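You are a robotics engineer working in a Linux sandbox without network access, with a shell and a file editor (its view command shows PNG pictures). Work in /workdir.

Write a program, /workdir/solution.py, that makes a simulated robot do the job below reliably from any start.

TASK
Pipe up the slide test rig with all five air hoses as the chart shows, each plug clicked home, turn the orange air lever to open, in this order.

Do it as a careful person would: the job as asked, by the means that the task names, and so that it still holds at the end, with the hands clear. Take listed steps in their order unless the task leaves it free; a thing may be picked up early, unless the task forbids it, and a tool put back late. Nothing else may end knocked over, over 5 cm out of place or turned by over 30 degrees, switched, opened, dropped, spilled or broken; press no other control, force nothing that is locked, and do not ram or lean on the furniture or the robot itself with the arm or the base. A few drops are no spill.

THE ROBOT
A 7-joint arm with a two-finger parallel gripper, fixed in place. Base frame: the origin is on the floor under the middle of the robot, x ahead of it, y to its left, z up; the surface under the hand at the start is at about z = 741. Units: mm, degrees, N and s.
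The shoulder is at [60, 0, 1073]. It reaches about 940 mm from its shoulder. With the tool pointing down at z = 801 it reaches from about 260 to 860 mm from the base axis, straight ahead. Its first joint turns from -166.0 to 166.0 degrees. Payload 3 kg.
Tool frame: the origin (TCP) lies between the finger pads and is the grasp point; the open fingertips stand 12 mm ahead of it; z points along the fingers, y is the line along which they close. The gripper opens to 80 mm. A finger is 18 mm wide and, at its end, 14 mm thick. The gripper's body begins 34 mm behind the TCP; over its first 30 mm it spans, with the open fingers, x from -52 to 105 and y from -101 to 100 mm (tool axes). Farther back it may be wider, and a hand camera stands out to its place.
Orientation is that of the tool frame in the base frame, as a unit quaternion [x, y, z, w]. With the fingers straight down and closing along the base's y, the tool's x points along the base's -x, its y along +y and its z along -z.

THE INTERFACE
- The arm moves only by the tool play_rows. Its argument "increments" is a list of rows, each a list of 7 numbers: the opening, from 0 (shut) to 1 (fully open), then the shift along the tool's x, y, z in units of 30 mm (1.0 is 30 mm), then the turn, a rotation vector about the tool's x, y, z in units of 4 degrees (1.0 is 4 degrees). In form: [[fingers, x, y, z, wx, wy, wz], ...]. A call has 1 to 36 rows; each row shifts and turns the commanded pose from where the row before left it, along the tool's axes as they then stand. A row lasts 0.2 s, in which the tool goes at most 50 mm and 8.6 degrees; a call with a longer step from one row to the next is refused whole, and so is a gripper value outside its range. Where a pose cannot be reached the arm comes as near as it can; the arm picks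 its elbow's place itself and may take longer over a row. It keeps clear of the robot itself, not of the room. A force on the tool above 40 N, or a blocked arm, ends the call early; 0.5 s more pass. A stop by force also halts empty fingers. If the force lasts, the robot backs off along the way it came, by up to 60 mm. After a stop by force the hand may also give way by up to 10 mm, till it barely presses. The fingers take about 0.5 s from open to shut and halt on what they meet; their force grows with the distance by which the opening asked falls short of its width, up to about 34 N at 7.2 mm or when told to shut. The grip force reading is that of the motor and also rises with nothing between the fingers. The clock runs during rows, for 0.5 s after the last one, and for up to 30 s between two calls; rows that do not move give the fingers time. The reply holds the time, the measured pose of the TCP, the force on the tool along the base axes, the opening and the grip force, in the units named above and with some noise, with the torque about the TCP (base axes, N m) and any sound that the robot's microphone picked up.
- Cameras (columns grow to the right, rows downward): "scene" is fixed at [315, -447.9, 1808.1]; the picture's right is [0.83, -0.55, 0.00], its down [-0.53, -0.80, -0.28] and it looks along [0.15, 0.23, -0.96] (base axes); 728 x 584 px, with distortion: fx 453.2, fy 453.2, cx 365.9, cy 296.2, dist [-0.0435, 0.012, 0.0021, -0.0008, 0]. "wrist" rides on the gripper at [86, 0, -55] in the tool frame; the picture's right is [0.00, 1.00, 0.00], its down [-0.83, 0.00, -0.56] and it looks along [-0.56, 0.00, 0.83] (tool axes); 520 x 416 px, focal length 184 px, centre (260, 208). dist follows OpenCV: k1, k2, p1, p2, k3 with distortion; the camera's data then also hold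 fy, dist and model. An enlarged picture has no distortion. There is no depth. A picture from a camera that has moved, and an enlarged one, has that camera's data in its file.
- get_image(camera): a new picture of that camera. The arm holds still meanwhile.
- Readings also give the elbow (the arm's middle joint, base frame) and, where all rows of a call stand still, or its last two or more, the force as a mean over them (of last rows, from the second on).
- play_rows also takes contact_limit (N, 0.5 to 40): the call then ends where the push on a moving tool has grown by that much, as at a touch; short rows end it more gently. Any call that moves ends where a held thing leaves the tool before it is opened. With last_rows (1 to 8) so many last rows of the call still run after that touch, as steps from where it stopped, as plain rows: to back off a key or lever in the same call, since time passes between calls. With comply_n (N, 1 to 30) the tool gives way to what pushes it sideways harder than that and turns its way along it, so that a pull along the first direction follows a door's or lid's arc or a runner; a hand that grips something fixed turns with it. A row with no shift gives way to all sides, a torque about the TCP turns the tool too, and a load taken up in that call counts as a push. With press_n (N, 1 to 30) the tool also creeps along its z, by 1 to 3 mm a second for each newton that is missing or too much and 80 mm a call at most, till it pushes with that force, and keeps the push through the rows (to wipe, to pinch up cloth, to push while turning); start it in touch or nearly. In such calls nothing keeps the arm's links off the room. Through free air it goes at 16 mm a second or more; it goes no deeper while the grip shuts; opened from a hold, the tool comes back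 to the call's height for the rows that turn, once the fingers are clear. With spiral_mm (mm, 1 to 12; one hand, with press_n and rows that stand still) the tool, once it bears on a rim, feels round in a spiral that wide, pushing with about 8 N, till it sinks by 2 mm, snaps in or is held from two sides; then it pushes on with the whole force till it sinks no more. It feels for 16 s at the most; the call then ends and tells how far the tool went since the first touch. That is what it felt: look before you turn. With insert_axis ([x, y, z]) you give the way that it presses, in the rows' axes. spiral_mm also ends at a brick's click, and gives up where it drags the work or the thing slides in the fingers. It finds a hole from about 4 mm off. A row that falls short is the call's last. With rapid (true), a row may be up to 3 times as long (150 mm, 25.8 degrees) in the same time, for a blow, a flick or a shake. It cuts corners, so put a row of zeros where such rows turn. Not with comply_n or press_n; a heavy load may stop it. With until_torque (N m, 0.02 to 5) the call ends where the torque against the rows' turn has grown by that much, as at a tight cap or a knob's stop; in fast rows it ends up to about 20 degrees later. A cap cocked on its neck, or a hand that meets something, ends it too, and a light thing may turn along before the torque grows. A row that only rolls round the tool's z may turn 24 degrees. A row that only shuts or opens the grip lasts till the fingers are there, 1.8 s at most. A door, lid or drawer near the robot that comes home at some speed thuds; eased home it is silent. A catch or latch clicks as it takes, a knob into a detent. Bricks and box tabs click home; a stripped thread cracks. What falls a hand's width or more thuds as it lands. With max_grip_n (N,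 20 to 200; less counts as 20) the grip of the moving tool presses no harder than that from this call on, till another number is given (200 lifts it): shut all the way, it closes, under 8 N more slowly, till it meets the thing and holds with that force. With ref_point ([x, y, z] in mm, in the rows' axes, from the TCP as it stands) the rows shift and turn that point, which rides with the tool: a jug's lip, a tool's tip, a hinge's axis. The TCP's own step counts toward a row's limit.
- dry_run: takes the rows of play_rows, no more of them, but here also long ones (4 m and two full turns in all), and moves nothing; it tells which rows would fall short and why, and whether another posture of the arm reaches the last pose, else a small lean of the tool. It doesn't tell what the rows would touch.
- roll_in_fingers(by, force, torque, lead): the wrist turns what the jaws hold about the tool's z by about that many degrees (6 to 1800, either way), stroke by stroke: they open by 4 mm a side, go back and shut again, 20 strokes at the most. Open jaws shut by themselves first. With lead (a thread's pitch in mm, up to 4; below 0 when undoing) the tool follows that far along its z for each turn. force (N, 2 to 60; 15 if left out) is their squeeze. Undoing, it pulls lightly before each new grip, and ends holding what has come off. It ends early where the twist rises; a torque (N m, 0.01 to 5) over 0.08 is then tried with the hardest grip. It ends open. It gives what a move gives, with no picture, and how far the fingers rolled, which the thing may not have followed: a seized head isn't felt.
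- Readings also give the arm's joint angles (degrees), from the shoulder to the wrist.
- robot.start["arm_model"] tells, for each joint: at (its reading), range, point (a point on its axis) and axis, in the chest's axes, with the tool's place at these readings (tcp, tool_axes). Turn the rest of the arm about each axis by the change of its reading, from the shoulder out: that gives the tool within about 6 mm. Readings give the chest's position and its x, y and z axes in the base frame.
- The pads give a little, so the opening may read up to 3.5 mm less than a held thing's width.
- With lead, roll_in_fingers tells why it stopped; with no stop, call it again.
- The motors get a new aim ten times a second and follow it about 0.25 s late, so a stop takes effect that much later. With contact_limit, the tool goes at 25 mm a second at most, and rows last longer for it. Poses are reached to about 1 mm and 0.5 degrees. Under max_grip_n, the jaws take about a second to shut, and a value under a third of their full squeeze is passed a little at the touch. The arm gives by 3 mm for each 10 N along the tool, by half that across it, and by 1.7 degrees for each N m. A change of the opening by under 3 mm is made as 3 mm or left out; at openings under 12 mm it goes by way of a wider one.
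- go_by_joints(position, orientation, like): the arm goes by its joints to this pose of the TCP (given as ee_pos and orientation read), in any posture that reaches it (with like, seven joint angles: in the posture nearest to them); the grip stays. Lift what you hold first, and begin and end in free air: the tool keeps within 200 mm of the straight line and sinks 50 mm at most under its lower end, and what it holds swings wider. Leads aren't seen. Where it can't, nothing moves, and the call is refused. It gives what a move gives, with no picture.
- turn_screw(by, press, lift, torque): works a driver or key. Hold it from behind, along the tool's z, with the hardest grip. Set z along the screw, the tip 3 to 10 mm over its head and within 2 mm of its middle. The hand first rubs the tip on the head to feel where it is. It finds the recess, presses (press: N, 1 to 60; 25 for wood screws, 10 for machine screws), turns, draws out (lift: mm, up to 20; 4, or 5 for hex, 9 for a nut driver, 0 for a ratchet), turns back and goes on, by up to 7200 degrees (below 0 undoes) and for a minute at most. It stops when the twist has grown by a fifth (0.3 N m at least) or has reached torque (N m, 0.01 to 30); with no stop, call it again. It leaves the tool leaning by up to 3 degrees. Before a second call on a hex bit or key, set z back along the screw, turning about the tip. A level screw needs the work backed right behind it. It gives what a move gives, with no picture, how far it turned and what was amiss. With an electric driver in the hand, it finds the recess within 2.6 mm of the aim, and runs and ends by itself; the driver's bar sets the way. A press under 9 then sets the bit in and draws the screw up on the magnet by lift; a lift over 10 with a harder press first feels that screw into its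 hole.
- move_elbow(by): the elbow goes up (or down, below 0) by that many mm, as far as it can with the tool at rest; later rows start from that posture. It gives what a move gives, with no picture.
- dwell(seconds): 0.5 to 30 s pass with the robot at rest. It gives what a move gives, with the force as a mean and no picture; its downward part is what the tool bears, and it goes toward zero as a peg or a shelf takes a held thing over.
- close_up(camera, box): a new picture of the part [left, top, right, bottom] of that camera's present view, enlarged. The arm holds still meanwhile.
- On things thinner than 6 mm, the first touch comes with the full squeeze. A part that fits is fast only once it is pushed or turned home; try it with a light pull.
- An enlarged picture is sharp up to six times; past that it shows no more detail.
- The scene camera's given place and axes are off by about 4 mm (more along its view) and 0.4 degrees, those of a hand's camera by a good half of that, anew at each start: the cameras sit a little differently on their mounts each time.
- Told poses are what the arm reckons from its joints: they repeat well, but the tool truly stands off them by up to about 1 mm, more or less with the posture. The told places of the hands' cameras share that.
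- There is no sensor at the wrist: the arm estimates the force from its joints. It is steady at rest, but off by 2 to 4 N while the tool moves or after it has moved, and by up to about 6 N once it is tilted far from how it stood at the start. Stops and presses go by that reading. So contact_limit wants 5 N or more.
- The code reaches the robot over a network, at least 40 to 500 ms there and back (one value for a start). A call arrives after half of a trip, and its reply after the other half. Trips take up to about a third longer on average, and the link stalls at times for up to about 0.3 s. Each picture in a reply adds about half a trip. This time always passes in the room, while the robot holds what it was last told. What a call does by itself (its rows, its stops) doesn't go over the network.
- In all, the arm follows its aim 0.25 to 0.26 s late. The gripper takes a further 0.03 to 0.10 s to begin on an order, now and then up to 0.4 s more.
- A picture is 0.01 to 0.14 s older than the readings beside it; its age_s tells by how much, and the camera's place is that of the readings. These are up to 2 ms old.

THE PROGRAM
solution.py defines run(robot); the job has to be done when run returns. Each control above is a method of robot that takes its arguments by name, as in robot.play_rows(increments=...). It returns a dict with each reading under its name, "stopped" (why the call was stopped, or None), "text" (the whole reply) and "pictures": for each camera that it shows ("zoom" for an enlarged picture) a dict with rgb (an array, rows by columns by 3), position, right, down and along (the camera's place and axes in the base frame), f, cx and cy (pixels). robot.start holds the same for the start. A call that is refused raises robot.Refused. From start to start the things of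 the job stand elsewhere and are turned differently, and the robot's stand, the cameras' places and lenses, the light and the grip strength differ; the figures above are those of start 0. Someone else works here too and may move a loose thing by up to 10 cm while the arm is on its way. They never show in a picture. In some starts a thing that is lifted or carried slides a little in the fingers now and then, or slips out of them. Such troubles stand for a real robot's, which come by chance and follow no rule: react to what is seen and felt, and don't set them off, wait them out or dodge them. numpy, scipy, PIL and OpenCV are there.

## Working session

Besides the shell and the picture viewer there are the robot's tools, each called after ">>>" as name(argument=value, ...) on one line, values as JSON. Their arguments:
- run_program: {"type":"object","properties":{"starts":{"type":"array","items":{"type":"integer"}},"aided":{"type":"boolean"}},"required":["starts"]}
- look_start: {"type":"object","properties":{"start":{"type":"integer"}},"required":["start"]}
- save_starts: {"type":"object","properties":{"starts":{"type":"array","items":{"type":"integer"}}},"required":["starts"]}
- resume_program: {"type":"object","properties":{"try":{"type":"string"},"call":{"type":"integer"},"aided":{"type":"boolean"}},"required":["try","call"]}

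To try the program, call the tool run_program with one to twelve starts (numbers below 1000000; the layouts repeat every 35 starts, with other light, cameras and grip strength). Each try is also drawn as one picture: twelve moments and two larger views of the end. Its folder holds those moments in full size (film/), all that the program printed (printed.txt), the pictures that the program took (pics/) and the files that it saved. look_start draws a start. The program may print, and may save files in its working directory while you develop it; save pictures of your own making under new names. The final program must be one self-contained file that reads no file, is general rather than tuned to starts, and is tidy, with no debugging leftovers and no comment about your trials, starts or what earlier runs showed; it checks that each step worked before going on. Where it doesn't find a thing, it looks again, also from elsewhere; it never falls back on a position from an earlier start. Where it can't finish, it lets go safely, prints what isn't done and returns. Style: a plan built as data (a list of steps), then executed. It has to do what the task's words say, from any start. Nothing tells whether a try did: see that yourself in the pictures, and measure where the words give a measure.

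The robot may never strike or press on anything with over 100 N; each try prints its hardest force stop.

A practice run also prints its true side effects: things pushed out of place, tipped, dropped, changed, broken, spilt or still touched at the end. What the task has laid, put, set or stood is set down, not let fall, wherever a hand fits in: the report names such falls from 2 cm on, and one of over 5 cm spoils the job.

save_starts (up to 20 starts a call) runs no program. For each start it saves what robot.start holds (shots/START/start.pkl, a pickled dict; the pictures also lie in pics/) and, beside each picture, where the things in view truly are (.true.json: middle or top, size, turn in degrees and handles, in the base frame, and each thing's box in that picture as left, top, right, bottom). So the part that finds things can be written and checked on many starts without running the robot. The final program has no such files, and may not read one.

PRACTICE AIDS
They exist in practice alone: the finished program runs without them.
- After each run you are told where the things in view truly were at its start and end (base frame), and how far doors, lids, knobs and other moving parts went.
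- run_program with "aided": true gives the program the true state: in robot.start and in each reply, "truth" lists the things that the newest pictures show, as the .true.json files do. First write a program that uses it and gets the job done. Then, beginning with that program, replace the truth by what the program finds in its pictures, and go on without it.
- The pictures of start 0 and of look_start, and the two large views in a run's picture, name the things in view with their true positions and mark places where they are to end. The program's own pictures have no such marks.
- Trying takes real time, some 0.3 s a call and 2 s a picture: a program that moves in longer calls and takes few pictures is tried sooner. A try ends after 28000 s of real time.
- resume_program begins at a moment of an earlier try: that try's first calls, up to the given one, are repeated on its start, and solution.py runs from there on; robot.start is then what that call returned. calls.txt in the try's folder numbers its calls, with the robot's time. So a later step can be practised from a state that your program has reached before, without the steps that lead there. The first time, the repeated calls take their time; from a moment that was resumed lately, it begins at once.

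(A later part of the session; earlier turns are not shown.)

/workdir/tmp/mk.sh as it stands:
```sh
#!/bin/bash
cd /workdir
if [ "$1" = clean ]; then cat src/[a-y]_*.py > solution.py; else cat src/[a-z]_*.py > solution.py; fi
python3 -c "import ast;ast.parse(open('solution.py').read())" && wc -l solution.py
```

>>> run_program(starts=[213,248,246,252,262,263,264,269,274,275,276,279], aided=true)

```text
start 213: the program ran to its end; ended at 465 s after 286 calls; force stops 0; side effects: none; picture: runs/051_start213/film.png
truly, at the start (base frame, mm): red air hose middle [294.0, 281.0, 744.0]; red hose plug middle [383.0, 151.0, 748.0], turned -167.0 degrees; red hose plug middle [426.0, 160.0, 748.0], turned -167.0 degrees; yellow air hose middle [252.0, 409.0, 744.0]; yellow hose plug middle [368.0, 334.0, 748.0], turned -114.0 degrees; yellow hose plug middle [385.0, 374.0, 748.0], turned -114.0 degrees; blue air hose middle [239.0, 594.0, 744.0]; blue hose plug middle [299.0, 509.0, 748.0], turned -133.0 degrees; blue hose plug middle [328.0, 541.0, 748.0], turned -132.0 degrees; yellow air hose middle [548.0, 123.0, 744.0]; yellow hose plug middle [457.0, 227.0, 748.0], turned 32.0 degrees; yellow hose plug middle [495.0, 250.0, 748.0], turned 32.0 degrees; blue air hose middle [669.0, 73.0, 745.0]; blue hose plug middle [626.0, 166.0, 748.0], turned 12.0 degrees; blue hose plug middle [668.0, 176.0, 748.0], turned 12.0 degrees; orange air lever middle [377.0, 594.0, 836.0], turned to 0.0 degrees (shut 0.0, open 90.0)
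truly, at the end (base frame, mm): red air hose middle [357.0, 359.0, 754.0]; red hose plug middle [570.0, 344.0, 782.0], turned -45.0 degrees; red hose plug middle [323.0, 592.0, 782.0], turned -45.0 degrees; yellow air hose middle [394.0, 360.0, 756.0]; yellow hose plug middle [546.0, 369.0, 782.0], turned -45.0 degrees; yellow hose plug middle [394.0, 521.0, 782.0], turned -45.0 degrees; blue air hose middle [419.0, 391.0, 763.0]; blue hose plug middle [450.0, 464.0, 782.0], turned 135.0 degrees; blue hose plug middle [521.0, 394.0, 782.0], turned 132.0 degrees; yellow air hose middle [595.0, 168.0, 756.0]; yellow hose plug middle [595.0, 319.0, 782.0], turned -45.0 degrees; yellow hose plug middle [747.0, 167.0, 782.0], turned -45.0 degrees; blue air hose middle [582.0, 202.0, 766.0]; blue hose plug middle [620.0, 295.0, 782.0], turned -45.0 degrees; blue hose plug middle [691.0, 224.0, 782.0], turned -46.0 degrees; orange air lever middle [325.0, 594.0, 836.0], turned to 90.0 degrees (shut 0.0, open 90.0)
truly, parts that move: orange air lever turns from 0 (shut) to 90 (open) degrees: 0 at the start, 0 to 90 on the way, 90 at the end
PAIRS OK [465s c286] !! done | surveys 16 tugs 3 setbacks 0 pops 0 lay 1 hang 0 stray 0

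start 248: the program ran to its end; ended at 544 s after 345 calls; force stops 0; side effects: none; picture: runs/051_start248/film.png
truly, at the start (base frame, mm): red air hose middle [294.0, 281.0, 744.0]; red hose plug middle [383.0, 151.0, 748.0], turned -167.0 degrees; red hose plug middle [426.0, 160.0, 748.0], turned -167.0 degrees; yellow air hose middle [252.0, 409.0, 744.0]; yellow hose plug middle [368.0, 334.0, 748.0], turned -114.0 degrees; yellow hose plug middle [385.0, 374.0, 748.0], turned -114.0 degrees; blue air hose middle [239.0, 594.0, 744.0]; blue hose plug middle [299.0, 509.0, 748.0], turned -133.0 degrees; blue hose plug middle [328.0, 541.0, 748.0], turned -132.0 degrees; yellow air hose middle [548.0, 123.0, 744.0]; yellow hose plug middle [457.0, 227.0, 748.0], turned 32.0 degrees; yellow hose plug middle [495.0, 250.0, 748.0], turned 32.0 degrees; blue air hose middle [669.0, 73.0, 745.0]; blue hose plug middle [626.0, 166.0, 748.0], turned 12.0 degrees; blue hose plug middle [668.0, 176.0, 748.0], turned 12.0 degrees; orange air lever middle [377.0, 594.0, 836.0], turned to 0.0 degrees (shut 0.0, open 90.0)
truly, at the end (base frame, mm): red air hose middle [356.0, 360.0, 754.0]; red hose plug middle [570.0, 344.0, 782.0], turned -45.0 degrees; red hose plug middle [323.0, 592.0, 782.0], turned -45.0 degrees; yellow air hose middle [380.0, 363.0, 756.0]; yellow hose plug middle [546.0, 369.0, 783.0], turned -44.0 degrees; yellow hose plug middle [394.0, 521.0, 782.0], turned -45.0 degrees; blue air hose middle [423.0, 393.0, 763.0]; blue hose plug middle [450.0, 464.0, 782.0], turned -45.0 degrees; blue hose plug middle [521.0, 393.0, 782.0], turned 135.0 degrees; yellow air hose middle [594.0, 167.0, 757.0]; yellow hose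 plug middle [595.0, 319.0, 782.0], turned -45.0 degrees; yellow hose plug middle [747.0, 167.0, 783.0], turned -46.0 degrees; blue air hose middle [591.0, 191.0, 762.0]; blue hose plug middle [620.0, 295.0, 783.0], turned -44.0 degrees; blue hose plug middle [691.0, 224.0, 782.0], turned -45.0 degrees; orange air lever middle [325.0, 594.0, 836.0], turned to 90.0 degrees (shut 0.0, open 90.0)
truly, parts that move: orange air lever turns from 0 (shut) to 90 (open) degrees: 0 at the start, 0 to 90 on the way, 90 at the end
PAIRS OK [544s c345] !! done | surveys 19 tugs 6 setbacks 0 pops 0 lay 1 hang 0 stray 0

start 246: the program ran to its end; ended at 842 s after 426 calls; force stops 0; side effects: none; picture: runs/051_start246/film.png
truly, at the start (base frame, mm): red air hose middle [369.0, -241.0, 744.0]; red hose plug middle [351.0, -418.0, 748.0], turned -179.0 degrees; red hose plug middle [395.0, -416.0, 748.0], turned -179.0 degrees; yellow air hose middle [396.0, -42.0, 744.0]; yellow hose plug middle [432.0, -171.0, 748.0], turned -170.0 degrees; yellow hose plug middle [448.0, -169.0, 748.0], turned -162.0 degrees; blue air hose middle [488.0, 151.0, 744.0]; blue hose plug middle [501.0, 48.0, 748.0], turned -161.0 degrees; blue hose plug middle [542.0, 62.0, 748.0], turned -161.0 degrees; yellow air hose middle [468.0, -459.0, 744.0]; yellow hose plug middle [413.0, -333.0, 748.0], turned 13.0 degrees; yellow hose plug middle [454.0, -323.0, 748.0], turned 10.0 degrees; blue air hose middle [522.0, -488.0, 747.0]; blue hose plug middle [534.0, -387.0, 748.0], turned -17.0 degrees; blue hose plug middle [577.0, -399.0, 746.0], turned -23.0 degrees; orange air lever middle [636.0, 54.0, 836.0], turned to 0.0 degrees (shut 0.0, open 90.0)
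truly, at the end (base frame, mm): red air hose middle [468.0, -102.0, 760.0]; red hose plug middle [597.0, 90.0, 782.0], turned 90.0 degrees; red hose plug middle [597.0, -260.0, 782.0], turned 89.0 degrees; yellow air hose middle [485.0, -87.0, 758.0]; yellow hose plug middle [597.0, -225.0, 782.0], turned -90.0 degrees; yellow hose plug middle [596.0, -10.0, 782.0], turned -93.0 degrees; blue air hose middle [516.0, -106.0, 770.0]; blue hose plug middle [597.0, -190.0, 782.0], turned -90.0 degrees; blue hose plug middle [597.0, -90.0, 782.0], turned -90.0 degrees; yellow air hose middle [512.0, -400.0, 756.0]; yellow hose plug middle [597.0, -295.0, 782.0], turned -89.0 degrees; yellow hose plug middle [597.0, -510.0, 782.0], turned -90.0 degrees; blue air hose middle [518.0, -396.0, 775.0]; blue hose plug middle [597.0, -430.0, 782.0], turned -90.0 degrees; blue hose plug middle [597.0, -330.0, 782.0], turned -90.0 degrees; orange air lever middle [600.0, 90.0, 836.0], turned to 90.0 degrees (shut 0.0, open 90.0)
truly, parts that move: orange air lever turns from 0 (shut) to 90 (open) degrees: 0 at the start, 0 to 90 on the way, 90 at the end
PAIRS OK [842s c426] !! done | surveys 24 tugs 10 setbacks 2 pops 0 lay 2 hang 0 stray 0

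start 252: the program ran to its end; ended at 523 s after 267 calls; force stops 0; side effects: none; picture: runs/051_start252/film.png
truly, at the start (base frame, mm): red air hose middle [277.0, 298.0, 744.0]; red hose plug middle [419.0, 191.0, 748.0], turned -119.0 degrees; red hose plug middle [440.0, 229.0, 748.0], turned -120.0 degrees; yellow air hose middle [253.0, 513.0, 744.0]; yellow hose plug middle [312.0, 389.0, 748.0], turned -145.0 degrees; yellow hose plug middle [348.0, 413.0, 748.0], turned -145.0 degrees; blue air hose middle [237.0, 592.0, 746.0]; blue hose plug middle [323.0, 529.0, 748.0], turned -123.0 degrees; blue hose plug middle [334.0, 570.0, 748.0], turned -112.0 degrees; yellow air hose middle [582.0, 206.0, 744.0]; yellow hose plug middle [467.0, 283.0, 748.0], turned 47.0 degrees; yellow hose plug middle [497.0, 315.0, 748.0], turned 47.0 degrees; blue air hose middle [664.0, 257.0, 744.0]; blue hose plug middle [564.0, 278.0, 748.0], turned 66.0 degrees; blue hose plug middle [581.0, 319.0, 748.0], turned 66.0 degrees; orange air lever middle [377.0, 664.0, 836.0], turned to 0.0 degrees (shut 0.0, open 90.0)
truly, at the end (base frame, mm): red air hose middle [345.0, 427.0, 754.0]; red hose plug middle [570.0, 415.0, 782.0], turned -46.0 degrees; red hose plug middle [323.0, 662.0, 782.0], turned -45.0 degrees; yellow air hose middle [389.0, 438.0, 760.0]; yellow hose plug middle [546.0, 440.0, 782.0], turned -45.0 degrees; yellow hose plug middle [394.0, 591.0, 782.0], turned -44.0 degrees; blue air hose middle [410.0, 445.0, 765.0]; blue hose plug middle [521.0, 464.0, 782.0], turned -45.0 degrees; blue hose plug middle [450.0, 535.0, 782.0], turned -45.0 degrees; yellow air hose middle [646.0, 255.0, 761.0]; yellow hose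 plug middle [595.0, 390.0, 782.0], turned -44.0 degrees; yellow hose plug middle [747.0, 238.0, 782.0], turned -45.0 degrees; blue air hose middle [632.0, 250.0, 777.0]; blue hose plug middle [691.0, 295.0, 782.0], turned 135.0 degrees; blue hose plug middle [620.0, 365.0, 783.0], turned -26.0 degrees; orange air lever middle [325.0, 664.0, 836.0], turned to 90.0 degrees (shut 0.0, open 90.0)
truly, parts that move: orange air lever turns from 0 (shut) to 90 (open) degrees: 0 at the start, 0 to 90 on the way, 90 at the end
PAIRS OK [523s c267] !! done | surveys 15 tugs 2 setbacks 0 pops 0 lay 1 hang 0 stray 0

start 262: the program ran to its end; ended at 527 s after 340 calls; force stops 1, the hardest at 40 N; side effects: none; picture: runs/051_start262/film.png
truly, at the start (base frame, mm): red air hose middle [422.0, 284.0, 744.0]; red hose plug middle [505.0, 139.0, 748.0], turned -162.0 degrees; red hose plug middle [547.0, 153.0, 748.0], turned -162.0 degrees; yellow air hose middle [324.0, 545.0, 744.0]; yellow hose plug middle [443.0, 474.0, 748.0], turned -112.0 degrees; yellow hose plug middle [459.0, 515.0, 748.0], turned -112.0 degrees; blue air hose middle [281.0, 622.0, 745.0]; blue hose plug middle [372.0, 572.0, 748.0], turned -106.0 degrees; blue hose plug middle [384.0, 614.0, 748.0], turned -106.0 degrees; yellow air hose middle [628.0, 244.0, 744.0]; yellow hose plug middle [503.0, 303.0, 748.0], turned 56.0 degrees; yellow hose plug middle [528.0, 339.0, 748.0], turned 56.0 degrees; blue air hose middle [678.0, 310.0, 744.0]; blue hose plug middle [591.0, 365.0, 748.0], turned 46.0 degrees; blue hose plug middle [621.0, 396.0, 746.0], turned 46.0 degrees; orange air lever middle [412.0, 700.0, 836.0], turned to 0.0 degrees (shut 0.0,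 open 90.0)
truly, at the end (base frame, mm): red air hose middle [392.0, 465.0, 755.0]; red hose plug middle [606.0, 450.0, 782.0], turned -45.0 degrees; red hose plug middle [358.0, 698.0, 782.0], turned -45.0 degrees; yellow air hose middle [411.0, 475.0, 755.0]; yellow hose plug middle [581.0, 475.0, 782.0], turned -45.0 degrees; yellow hose plug middle [429.0, 627.0, 782.0], turned -45.0 degrees; blue air hose middle [466.0, 465.0, 780.0]; blue hose plug middle [486.0, 570.0, 782.0], turned 115.0 degrees; blue hose plug middle [556.0, 500.0, 783.0], turned -34.0 degrees; yellow air hose middle [618.0, 308.0, 763.0]; yellow hose plug middle [630.0, 425.0, 782.0], turned -45.0 degrees; yellow hose plug middle [782.0, 273.0, 782.0], turned -45.0 degrees; blue air hose middle [616.0, 315.0, 768.0]; blue hose plug middle [655.0, 401.0, 782.0], turned -45.0 degrees; blue hose plug middle [726.0, 330.0, 782.0], turned -45.0 degrees; orange air lever middle [360.0, 700.0, 836.0], turned to 90.0 degrees (shut 0.0, open 90.0)
truly, parts that move: orange air lever turns from 0 (shut) to 90 (open) degrees: 0 at the start, 0 to 90 on the way, 90 at the end
PAIRS OK [527s c340] !! done | surveys 21 tugs 7 setbacks 4 pops 0 lay 1 hang 0 stray 0

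start 263: the program ran to its end; ended at 682 s after 372 calls; force stops 0; side effects: none; picture: runs/051_start263/film.png
truly, at the start (base frame, mm): red air hose middle [305.0, 312.0, 746.0]; red hose plug middle [435.0, 222.0, 748.0], turned -141.0 degrees; red hose plug middle [469.0, 250.0, 748.0], turned -141.0 degrees; yellow air hose middle [325.0, 433.0, 744.0]; yellow hose plug middle [371.0, 303.0, 748.0], turned -151.0 degrees; yellow hose plug middle [410.0, 324.0, 748.0], turned -151.0 degrees; blue air hose middle [223.0, 530.0, 745.0]; blue hose plug middle [307.0, 473.0, 749.0], turned -109.0 degrees; blue hose plug middle [331.0, 523.0, 748.0], turned -106.0 degrees; yellow air hose middle [558.0, 153.0, 744.0]; yellow hose plug middle [511.0, 282.0, 748.0], turned 11.0 degrees; yellow hose plug middle [554.0, 291.0, 748.0], turned 11.0 degrees; blue air hose middle [736.0, 118.0, 744.0]; blue hose plug middle [642.0, 144.0, 748.0], turned 73.0 degrees; blue hose plug middle [655.0, 186.0, 748.0], turned 73.0 degrees; orange air lever middle [377.0, 594.0, 836.0], turned to 0.0 degrees (shut 0.0, open 90.0)
truly, at the end (base frame, mm): red air hose middle [360.0, 390.0, 758.0]; red hose plug middle [570.0, 344.0, 782.0], turned -45.0 degrees; red hose plug middle [323.0, 592.0, 782.0], turned -44.0 degrees; yellow air hose middle [397.0, 415.0, 756.0]; yellow hose plug middle [546.0, 369.0, 782.0], turned -45.0 degrees; yellow hose plug middle [394.0, 521.0, 782.0], turned -45.0 degrees; blue air hose middle [412.0, 367.0, 762.0]; blue hose plug middle [521.0, 394.0, 782.0], turned -45.0 degrees; blue hose plug middle [450.0, 464.0, 782.0], turned -45.0 degrees; yellow air hose middle [603.0, 174.0, 756.0]; yellow hose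 plug middle [595.0, 319.0, 782.0], turned -45.0 degrees; yellow hose plug middle [747.0, 167.0, 782.0], turned -44.0 degrees; blue air hose middle [592.0, 209.0, 770.0]; blue hose plug middle [620.0, 295.0, 783.0], turned -44.0 degrees; blue hose plug middle [691.0, 224.0, 782.0], turned -45.0 degrees; orange air lever middle [325.0, 594.0, 836.0], turned to 90.0 degrees (shut 0.0, open 90.0)
truly, parts that move: orange air lever turns from 0 (shut) to 90 (open) degrees: 0 at the start, 0 to 90 on the way, 90 at the end
PAIRS OK [682s c372] !! done | surveys 20 tugs 6 setbacks 1 pops 1 lay 1 hang 1 stray 0

start 264: the program ran to its end; ended at 778 s after 447 calls; force stops 0; side effects: none; picture: runs/051_start264/film.png
truly, at the start (base frame, mm): red air hose middle [366.0, -110.0, 747.0]; red hose plug middle [425.0, -201.0, 748.0], turned 178.0 degrees; red hose plug middle [469.0, -202.0, 748.0], turned 178.0 degrees; yellow air hose middle [374.0, 60.0, 744.0]; yellow hose plug middle [391.0, -77.0, 748.0], turned -164.0 degrees; yellow hose plug middle [433.0, -65.0, 748.0], turned -164.0 degrees; blue air hose middle [578.0, 77.0, 744.0]; blue hose plug middle [528.0, -4.0, 748.0], turned 146.0 degrees; blue hose plug middle [565.0, -29.0, 748.0], turned 146.0 degrees; yellow air hose middle [535.0, -398.0, 744.0]; yellow hose plug middle [510.0, -263.0, 748.0], turned 1.0 degrees; yellow hose plug middle [554.0, -262.0, 748.0], turned 1.0 degrees; blue air hose middle [455.0, -439.0, 745.0]; blue hose plug middle [432.0, -338.0, 748.0], turned 0.0 degrees; blue hose plug middle [476.0, -338.0, 748.0], turned 0.0 degrees; orange air lever middle [636.0, 104.0, 836.0], turned to 0.0 degrees (shut 0.0, open 90.0)
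truly, at the end (base frame, mm): red air hose middle [496.0, -34.0, 762.0]; red hose plug middle [597.0, -210.0, 783.0], turned -89.0 degrees; red hose plug middle [597.0, 140.0, 782.0], turned -90.0 degrees; yellow air hose middle [476.0, -56.0, 757.0]; yellow hose plug middle [597.0, -175.0, 782.0], turned -90.0 degrees; yellow hose plug middle [596.0, 40.0, 782.0], turned -90.0 degrees; blue air hose middle [503.0, -99.0, 767.0]; blue hose plug middle [597.0, -140.0, 783.0], turned -91.0 degrees; blue hose plug middle [597.0, -40.0, 782.0], turned -89.0 degrees; yellow air hose middle [538.0, -327.0, 767.0]; yellow hose plug middle [597.0, -460.0, 782.0], turned 90.0 degrees; yellow hose plug middle [597.0, -245.0, 782.0], turned -89.0 degrees; blue air hose middle [518.0, -367.0, 766.0]; blue hose plug middle [597.0, -280.0, 782.0], turned -89.0 degrees; blue hose plug middle [597.0, -380.0, 783.0], turned -89.0 degrees; orange air lever middle [599.0, 140.0, 836.0], turned to 90.0 degrees (shut 0.0, open 90.0)
truly, parts that move: orange air lever turns from 0 (shut) to 90 (open) degrees: 0 at the start, 0 to 90 on the way, 90 at the end
PAIRS OK [778s c447] !! done | surveys 28 tugs 6 setbacks 5 pops 1 lay 3 hang 1 stray 0

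start 269: the program ran to its end; ended at 584 s after 340 calls; force stops 0; side effects: none; picture: runs/051_start269/film.png
truly, at the start (base frame, mm): red air hose middle [443.0, 189.0, 744.0]; red hose plug middle [489.0, 17.0, 748.0], turned -158.0 degrees; red hose plug middle [530.0, 34.0, 748.0], turned -158.0 degrees; yellow air hose middle [423.0, 370.0, 744.0]; yellow hose plug middle [504.0, 258.0, 748.0], turned -135.0 degrees; yellow hose plug middle [535.0, 289.0, 748.0], turned -135.0 degrees; blue air hose middle [390.0, 478.0, 745.0]; blue hose plug middle [412.0, 381.0, 748.0], turned -162.0 degrees; blue hose plug middle [454.0, 394.0, 748.0], turned -162.0 degrees; yellow air hose middle [526.0, 74.0, 744.0]; yellow hose plug middle [449.0, 189.0, 748.0], turned 25.0 degrees; yellow hose plug middle [488.0, 207.0, 748.0], turned 25.0 degrees; blue air hose middle [672.0, 183.0, 744.0]; blue hose plug middle [581.0, 231.0, 748.0], turned 50.0 degrees; blue hose plug middle [610.0, 265.0, 747.0], turned 50.0 degrees; orange air lever middle [412.0, 558.0, 836.0], turned to 0.0 degrees (shut 0.0, open 90.0)
truly, at the end (base frame, mm): red air hose middle [412.0, 327.0, 759.0]; red hose plug middle [606.0, 309.0, 782.0], turned -45.0 degrees; red hose plug middle [358.0, 556.0, 782.0], turned -42.0 degrees; yellow air hose middle [434.0, 380.0, 759.0]; yellow hose plug middle [581.0, 333.0, 782.0], turned -45.0 degrees; yellow hose plug middle [429.0, 486.0, 782.0], turned -45.0 degrees; blue air hose middle [439.0, 352.0, 763.0]; blue hose plug middle [556.0, 358.0, 783.0], turned -48.0 degrees; blue hose plug middle [485.0, 429.0, 782.0], turned -45.0 degrees; yellow air hose middle [641.0, 113.0, 756.0]; yellow hose plug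 middle [630.0, 284.0, 782.0], turned -46.0 degrees; yellow hose plug middle [783.0, 132.0, 782.0], turned -45.0 degrees; blue air hose middle [613.0, 173.0, 767.0]; blue hose plug middle [655.0, 259.0, 783.0], turned -45.0 degrees; blue hose plug middle [726.0, 188.0, 783.0], turned -46.0 degrees; orange air lever middle [360.0, 558.0, 836.0], turned to 90.0 degrees (shut 0.0, open 90.0)
truly, parts that move: orange air lever turns from 0 (shut) to 90 (open) degrees: 0 at the start, 0 to 90 on the way, 90 at the end
PAIRS OK [584s c340] !! done | surveys 21 tugs 4 setbacks 3 pops 0 lay 1 hang 0 stray 0

start 274: the program ran to its end; ended at 416 s after 248 calls; force stops 0; side effects: none; picture: runs/051_start274/film.png
truly, at the start (base frame, mm): red air hose middle [350.0, 322.0, 744.0]; red hose plug middle [462.0, 184.0, 748.0], turned -133.0 degrees; red hose plug middle [493.0, 217.0, 748.0], turned -133.0 degrees; yellow air hose middle [337.0, 505.0, 744.0]; yellow hose plug middle [431.0, 408.0, 748.0], turned -134.0 degrees; yellow hose plug middle [461.0, 440.0, 748.0], turned -134.0 degrees; blue air hose middle [336.0, 636.0, 745.0]; blue hose plug middle [365.0, 537.0, 748.0], turned -151.0 degrees; blue hose plug middle [403.0, 558.0, 748.0], turned -151.0 degrees; yellow air hose middle [570.0, 206.0, 744.0]; yellow hose plug middle [507.0, 328.0, 748.0], turned 18.0 degrees; yellow hose plug middle [549.0, 342.0, 748.0], turned 18.0 degrees; blue air hose middle [741.0, 189.0, 745.0]; blue hose plug middle [677.0, 270.0, 748.0], turned 26.0 degrees; blue hose plug middle [716.0, 290.0, 748.0], turned 26.0 degrees; orange air lever middle [447.0, 664.0, 836.0], turned to 0.0 degrees (shut 0.0, open 90.0)
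truly, at the end (base frame, mm): red air hose middle [408.0, 444.0, 755.0]; red hose plug middle [641.0, 415.0, 783.0], turned -45.0 degrees; red hose plug middle [394.0, 662.0, 782.0], turned -45.0 degrees; yellow air hose middle [451.0, 434.0, 756.0]; yellow hose plug middle [616.0, 440.0, 782.0], turned -45.0 degrees; yellow hose plug middle [464.0, 592.0, 782.0], turned -45.0 degrees; blue air hose middle [481.0, 444.0, 766.0]; blue hose plug middle [521.0, 535.0, 782.0], turned 135.0 degrees; blue hose plug middle [592.0, 464.0, 782.0], turned -44.0 degrees; yellow air hose middle [659.0, 236.0, 756.0]; yellow hose plug middle [666.0, 390.0, 782.0], turned -45.0 degrees; yellow hose plug middle [818.0, 238.0, 782.0], turned -45.0 degrees; blue air hose middle [665.0, 257.0, 761.0]; blue hose plug middle [691.0, 365.0, 782.0], turned -45.0 degrees; blue hose plug middle [761.0, 294.0, 782.0], turned -44.0 degrees; orange air lever middle [396.0, 664.0, 836.0], turned to 90.0 degrees (shut 0.0, open 90.0)
truly, parts that move: orange air lever turns from 0 (shut) to 90 (open) degrees: 0 at the start, 0 to 90 on the way, 90 at the end
PAIRS OK [416s c248] !! done | surveys 14 tugs 1 setbacks 0 pops 0 lay 1 hang 0 stray 0

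start 275: the program ran to its end; ended at 689 s after 350 calls; force stops 0; side effects: none; picture: runs/051_start275/film.png
truly, at the start (base frame, mm): red air hose middle [385.0, 108.0, 743.0]; red hose plug middle [511.0, -17.0, 747.0], turned -127.0 degrees; red hose plug middle [539.0, 19.0, 748.0], turned -127.0 degrees; yellow air hose middle [325.0, 432.0, 745.0]; yellow hose plug middle [372.0, 304.0, 748.0], turned -152.0 degrees; yellow hose plug middle [410.0, 323.0, 748.0], turned -153.0 degrees; blue air hose middle [312.0, 511.0, 745.0]; blue hose plug middle [365.0, 423.0, 749.0], turned -134.0 degrees; blue hose plug middle [398.0, 453.0, 748.0], turned -136.0 degrees; yellow air hose middle [613.0, 168.0, 744.0]; yellow hose plug middle [548.0, 258.0, 748.0], turned 65.0 degrees; yellow hose plug middle [567.0, 298.0, 748.0], turned 65.0 degrees; blue air hose middle [755.0, 99.0, 744.0]; blue hose plug middle [654.0, 117.0, 748.0], turned 68.0 degrees; blue hose plug middle [670.0, 158.0, 748.0], turned 68.0 degrees; orange air lever middle [412.0, 558.0, 836.0], turned to 0.0 degrees (shut 0.0, open 90.0)
truly, at the end (base frame, mm): red air hose middle [390.0, 314.0, 755.0]; red hose plug middle [606.0, 309.0, 782.0], turned -45.0 degrees; red hose plug middle [358.0, 556.0, 782.0], turned -45.0 degrees; yellow air hose middle [407.0, 372.0, 756.0]; yellow hose plug middle [581.0, 334.0, 782.0], turned -45.0 degrees; yellow hose plug middle [429.0, 486.0, 782.0], turned -45.0 degrees; blue air hose middle [442.0, 349.0, 767.0]; blue hose plug middle [556.0, 358.0, 782.0], turned -45.0 degrees; blue hose plug middle [485.0, 429.0, 783.0], turned -41.0 degrees; yellow air hose middle [636.0, 148.0, 760.0]; yellow hose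 plug middle [631.0, 284.0, 782.0], turned -45.0 degrees; yellow hose plug middle [782.0, 132.0, 781.0], turned -46.0 degrees; blue air hose middle [629.0, 153.0, 764.0]; blue hose plug middle [655.0, 259.0, 783.0], turned -46.0 degrees; blue hose plug middle [726.0, 189.0, 782.0], turned -45.0 degrees; orange air lever middle [360.0, 558.0, 836.0], turned to 90.0 degrees (shut 0.0, open 90.0)
truly, parts that move: orange air lever turns from 0 (shut) to 90 (open) degrees: 0 at the start, 0 to 90 on the way, 90 at the end
PAIRS OK [688s c350] !! done | surveys 19 tugs 6 setbacks 0 pops 0 lay 0 hang 0 stray 0

start 276: the program ran to its end; ended at 441 s after 286 calls; force stops 0; side effects: none; picture: runs/051_start276/film.png
truly, at the start (base frame, mm): red air hose middle [392.0, 322.0, 744.0]; red hose plug middle [506.0, 185.0, 748.0], turned -133.0 degrees; red hose plug middle [536.0, 217.0, 748.0], turned -133.0 degrees; yellow air hose middle [400.0, 521.0, 744.0]; yellow hose plug middle [392.0, 384.0, 748.0], turned -174.0 degrees; yellow hose plug middle [436.0, 388.0, 748.0], turned -174.0 degrees; blue air hose middle [502.0, 457.0, 745.0]; blue hose plug middle [521.0, 355.0, 748.0], turned -158.0 degrees; blue hose plug middle [562.0, 372.0, 748.0], turned -158.0 degrees; yellow air hose middle [685.0, 181.0, 745.0]; yellow hose plug middle [626.0, 306.0, 748.0], turned 22.0 degrees; yellow hose plug middle [668.0, 317.0, 748.0], turned 16.0 degrees; blue air hose middle [691.0, 102.0, 745.0]; blue hose plug middle [603.0, 162.0, 748.0], turned 44.0 degrees; blue hose plug middle [625.0, 169.0, 749.0], turned 63.0 degrees; orange air lever middle [483.0, 629.0, 836.0], turned to 0.0 degrees (shut 0.0, open 90.0)
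truly, at the end (base frame, mm): red air hose middle [450.0, 408.0, 754.0]; red hose plug middle [676.0, 379.0, 783.0], turned -45.0 degrees; red hose plug middle [429.0, 627.0, 782.0], turned -45.0 degrees; yellow air hose middle [492.0, 406.0, 755.0]; yellow hose plug middle [652.0, 404.0, 782.0], turned -45.0 degrees; yellow hose plug middle [500.0, 556.0, 782.0], turned -45.0 degrees; blue air hose middle [567.0, 400.0, 771.0]; blue hose plug middle [627.0, 429.0, 783.0], turned -36.0 degrees; blue hose plug middle [556.0, 500.0, 782.0], turned -44.0 degrees; yellow air hose middle [728.0, 211.0, 759.0]; yellow hose plug middle [701.0, 355.0, 782.0], turned -45.0 degrees; yellow hose plug middle [853.0, 202.0, 782.0], turned -45.0 degrees; blue air hose middle [718.0, 217.0, 759.0]; blue hose plug middle [726.0, 330.0, 782.0], turned -45.0 degrees; blue hose plug middle [797.0, 259.0, 782.0], turned -45.0 degrees; orange air lever middle [431.0, 629.0, 836.0], turned to 90.0 degrees (shut 0.0, open 90.0)
truly, parts that move: orange air lever turns from 0 (shut) to 90 (open) degrees: 0 at the start, 0 to 90 on the way, 90 at the end
PAIRS OK [441s c286] !! done | surveys 16 tugs 2 setbacks 0 pops 0 lay 1 hang 0 stray 0

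start 279: the program ran to its end; ended at 592 s after 366 calls; force stops 0; side effects: none; picture: runs/051_start279/film.png
truly, at the start (base frame, mm): red air hose middle [402.0, 185.0, 744.0]; red hose plug middle [534.0, 65.0, 748.0], turned -125.0 degrees; red hose plug middle [559.0, 101.0, 748.0], turned -125.0 degrees; yellow air hose middle [452.0, 324.0, 744.0]; yellow hose plug middle [559.0, 236.0, 748.0], turned -120.0 degrees; yellow hose plug middle [581.0, 274.0, 748.0], turned -120.0 degrees; blue air hose middle [415.0, 467.0, 745.0]; blue hose plug middle [490.0, 395.0, 748.0], turned -122.0 degrees; blue hose plug middle [513.0, 433.0, 747.0], turned -123.0 degrees; yellow air hose middle [687.0, 112.0, 744.0]; yellow hose plug middle [632.0, 200.0, 748.0], turned 69.0 degrees; yellow hose plug middle [648.0, 241.0, 748.0], turned 69.0 degrees; blue air hose middle [790.0, 106.0, 744.0]; blue hose plug middle [690.0, 131.0, 749.0], turned 64.0 degrees; blue hose plug middle [709.0, 170.0, 748.0], turned 64.0 degrees; orange air lever middle [483.0, 558.0, 836.0], turned to 0.0 degrees (shut 0.0, open 90.0)
truly, at the end (base frame, mm): red air hose middle [442.0, 336.0, 754.0]; red hose plug middle [676.0, 309.0, 782.0], turned -45.0 degrees; red hose plug middle [429.0, 556.0, 782.0], turned -45.0 degrees; yellow air hose middle [498.0, 343.0, 756.0]; yellow hose plug middle [652.0, 334.0, 782.0], turned -45.0 degrees; yellow hose plug middle [500.0, 486.0, 782.0], turned -45.0 degrees; blue air hose middle [528.0, 328.0, 762.0]; blue hose plug middle [556.0, 429.0, 782.0], turned -45.0 degrees; blue hose plug middle [627.0, 358.0, 782.0], turned -44.0 degrees; yellow air hose middle [688.0, 150.0, 780.0]; yellow hose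 plug middle [701.0, 284.0, 782.0], turned 135.0 degrees; yellow hose plug middle [853.0, 132.0, 782.0], turned 129.0 degrees; blue air hose middle [705.0, 166.0, 767.0]; blue hose plug middle [726.0, 259.0, 782.0], turned -45.0 degrees; blue hose plug middle [797.0, 189.0, 782.0], turned -47.0 degrees; orange air lever middle [431.0, 558.0, 836.0], turned to 90.0 degrees (shut 0.0, open 90.0)
truly, parts that move: orange air lever turns from 0 (shut) to 90 (open) degrees: 0 at the start, 0 to 90 on the way, 90 at the end
PAIRS OK [592s c366] !! done | surveys 20 tugs 5 setbacks 0 pops 1 lay 0 hang 0 stray 0
```

```bash
cd /workdir; cp -r src tmp/src_v10; tmp/mk.sh clean; cp solution.py tmp/final_v10.py; grep -c "_ST\|pickle\|truth" solution.py; grep -n "#" solution.py | cut -c1-140
```

```text
1691 solution.py
3
16:# The rig, the hoses and the bench.
38:# The hand, in the tool's frame.
49:# ---------------------------------------------------------------- geometry
127:# ------------------------------------------------------------------ vision
639:# --------------------------------------------------------------------- arm
822:# ---------------------------------------------------------------- planning
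1132:# --------------------------------------------------------------------- job
1138:DRAG_PACE = 12.0    # mm a row; slow enough for a stop by force to come in time if a trailing plug catches
1161:        self.plugged = {}       # the poses of the plugs that stick in ports
1162:        self.home = set()       # the ports in which a plug has clicked home
1163:        self.joined = []        # the pairs of ports that are seen to be joined by one hose
1164:        self.failed_at = []     # the places where a grasp came to nothing
1165:        self.unclear = set()    # the ports at which a held plug could not be made out
1166:        self.way_back = []      # the poses that bring what is held back to where it lay
1167:        self.troubles = 0       # the number of setbacks in a row
1168:        self.moves = 0          # the number of moves begun since a plug last clicked home
1187:    # Finding the rig.
1234:    # Looking at the table.
1279:    # Handling plugs and hoses.
1563:    # Connecting the hoses.
1646:    # Opening the air.
```

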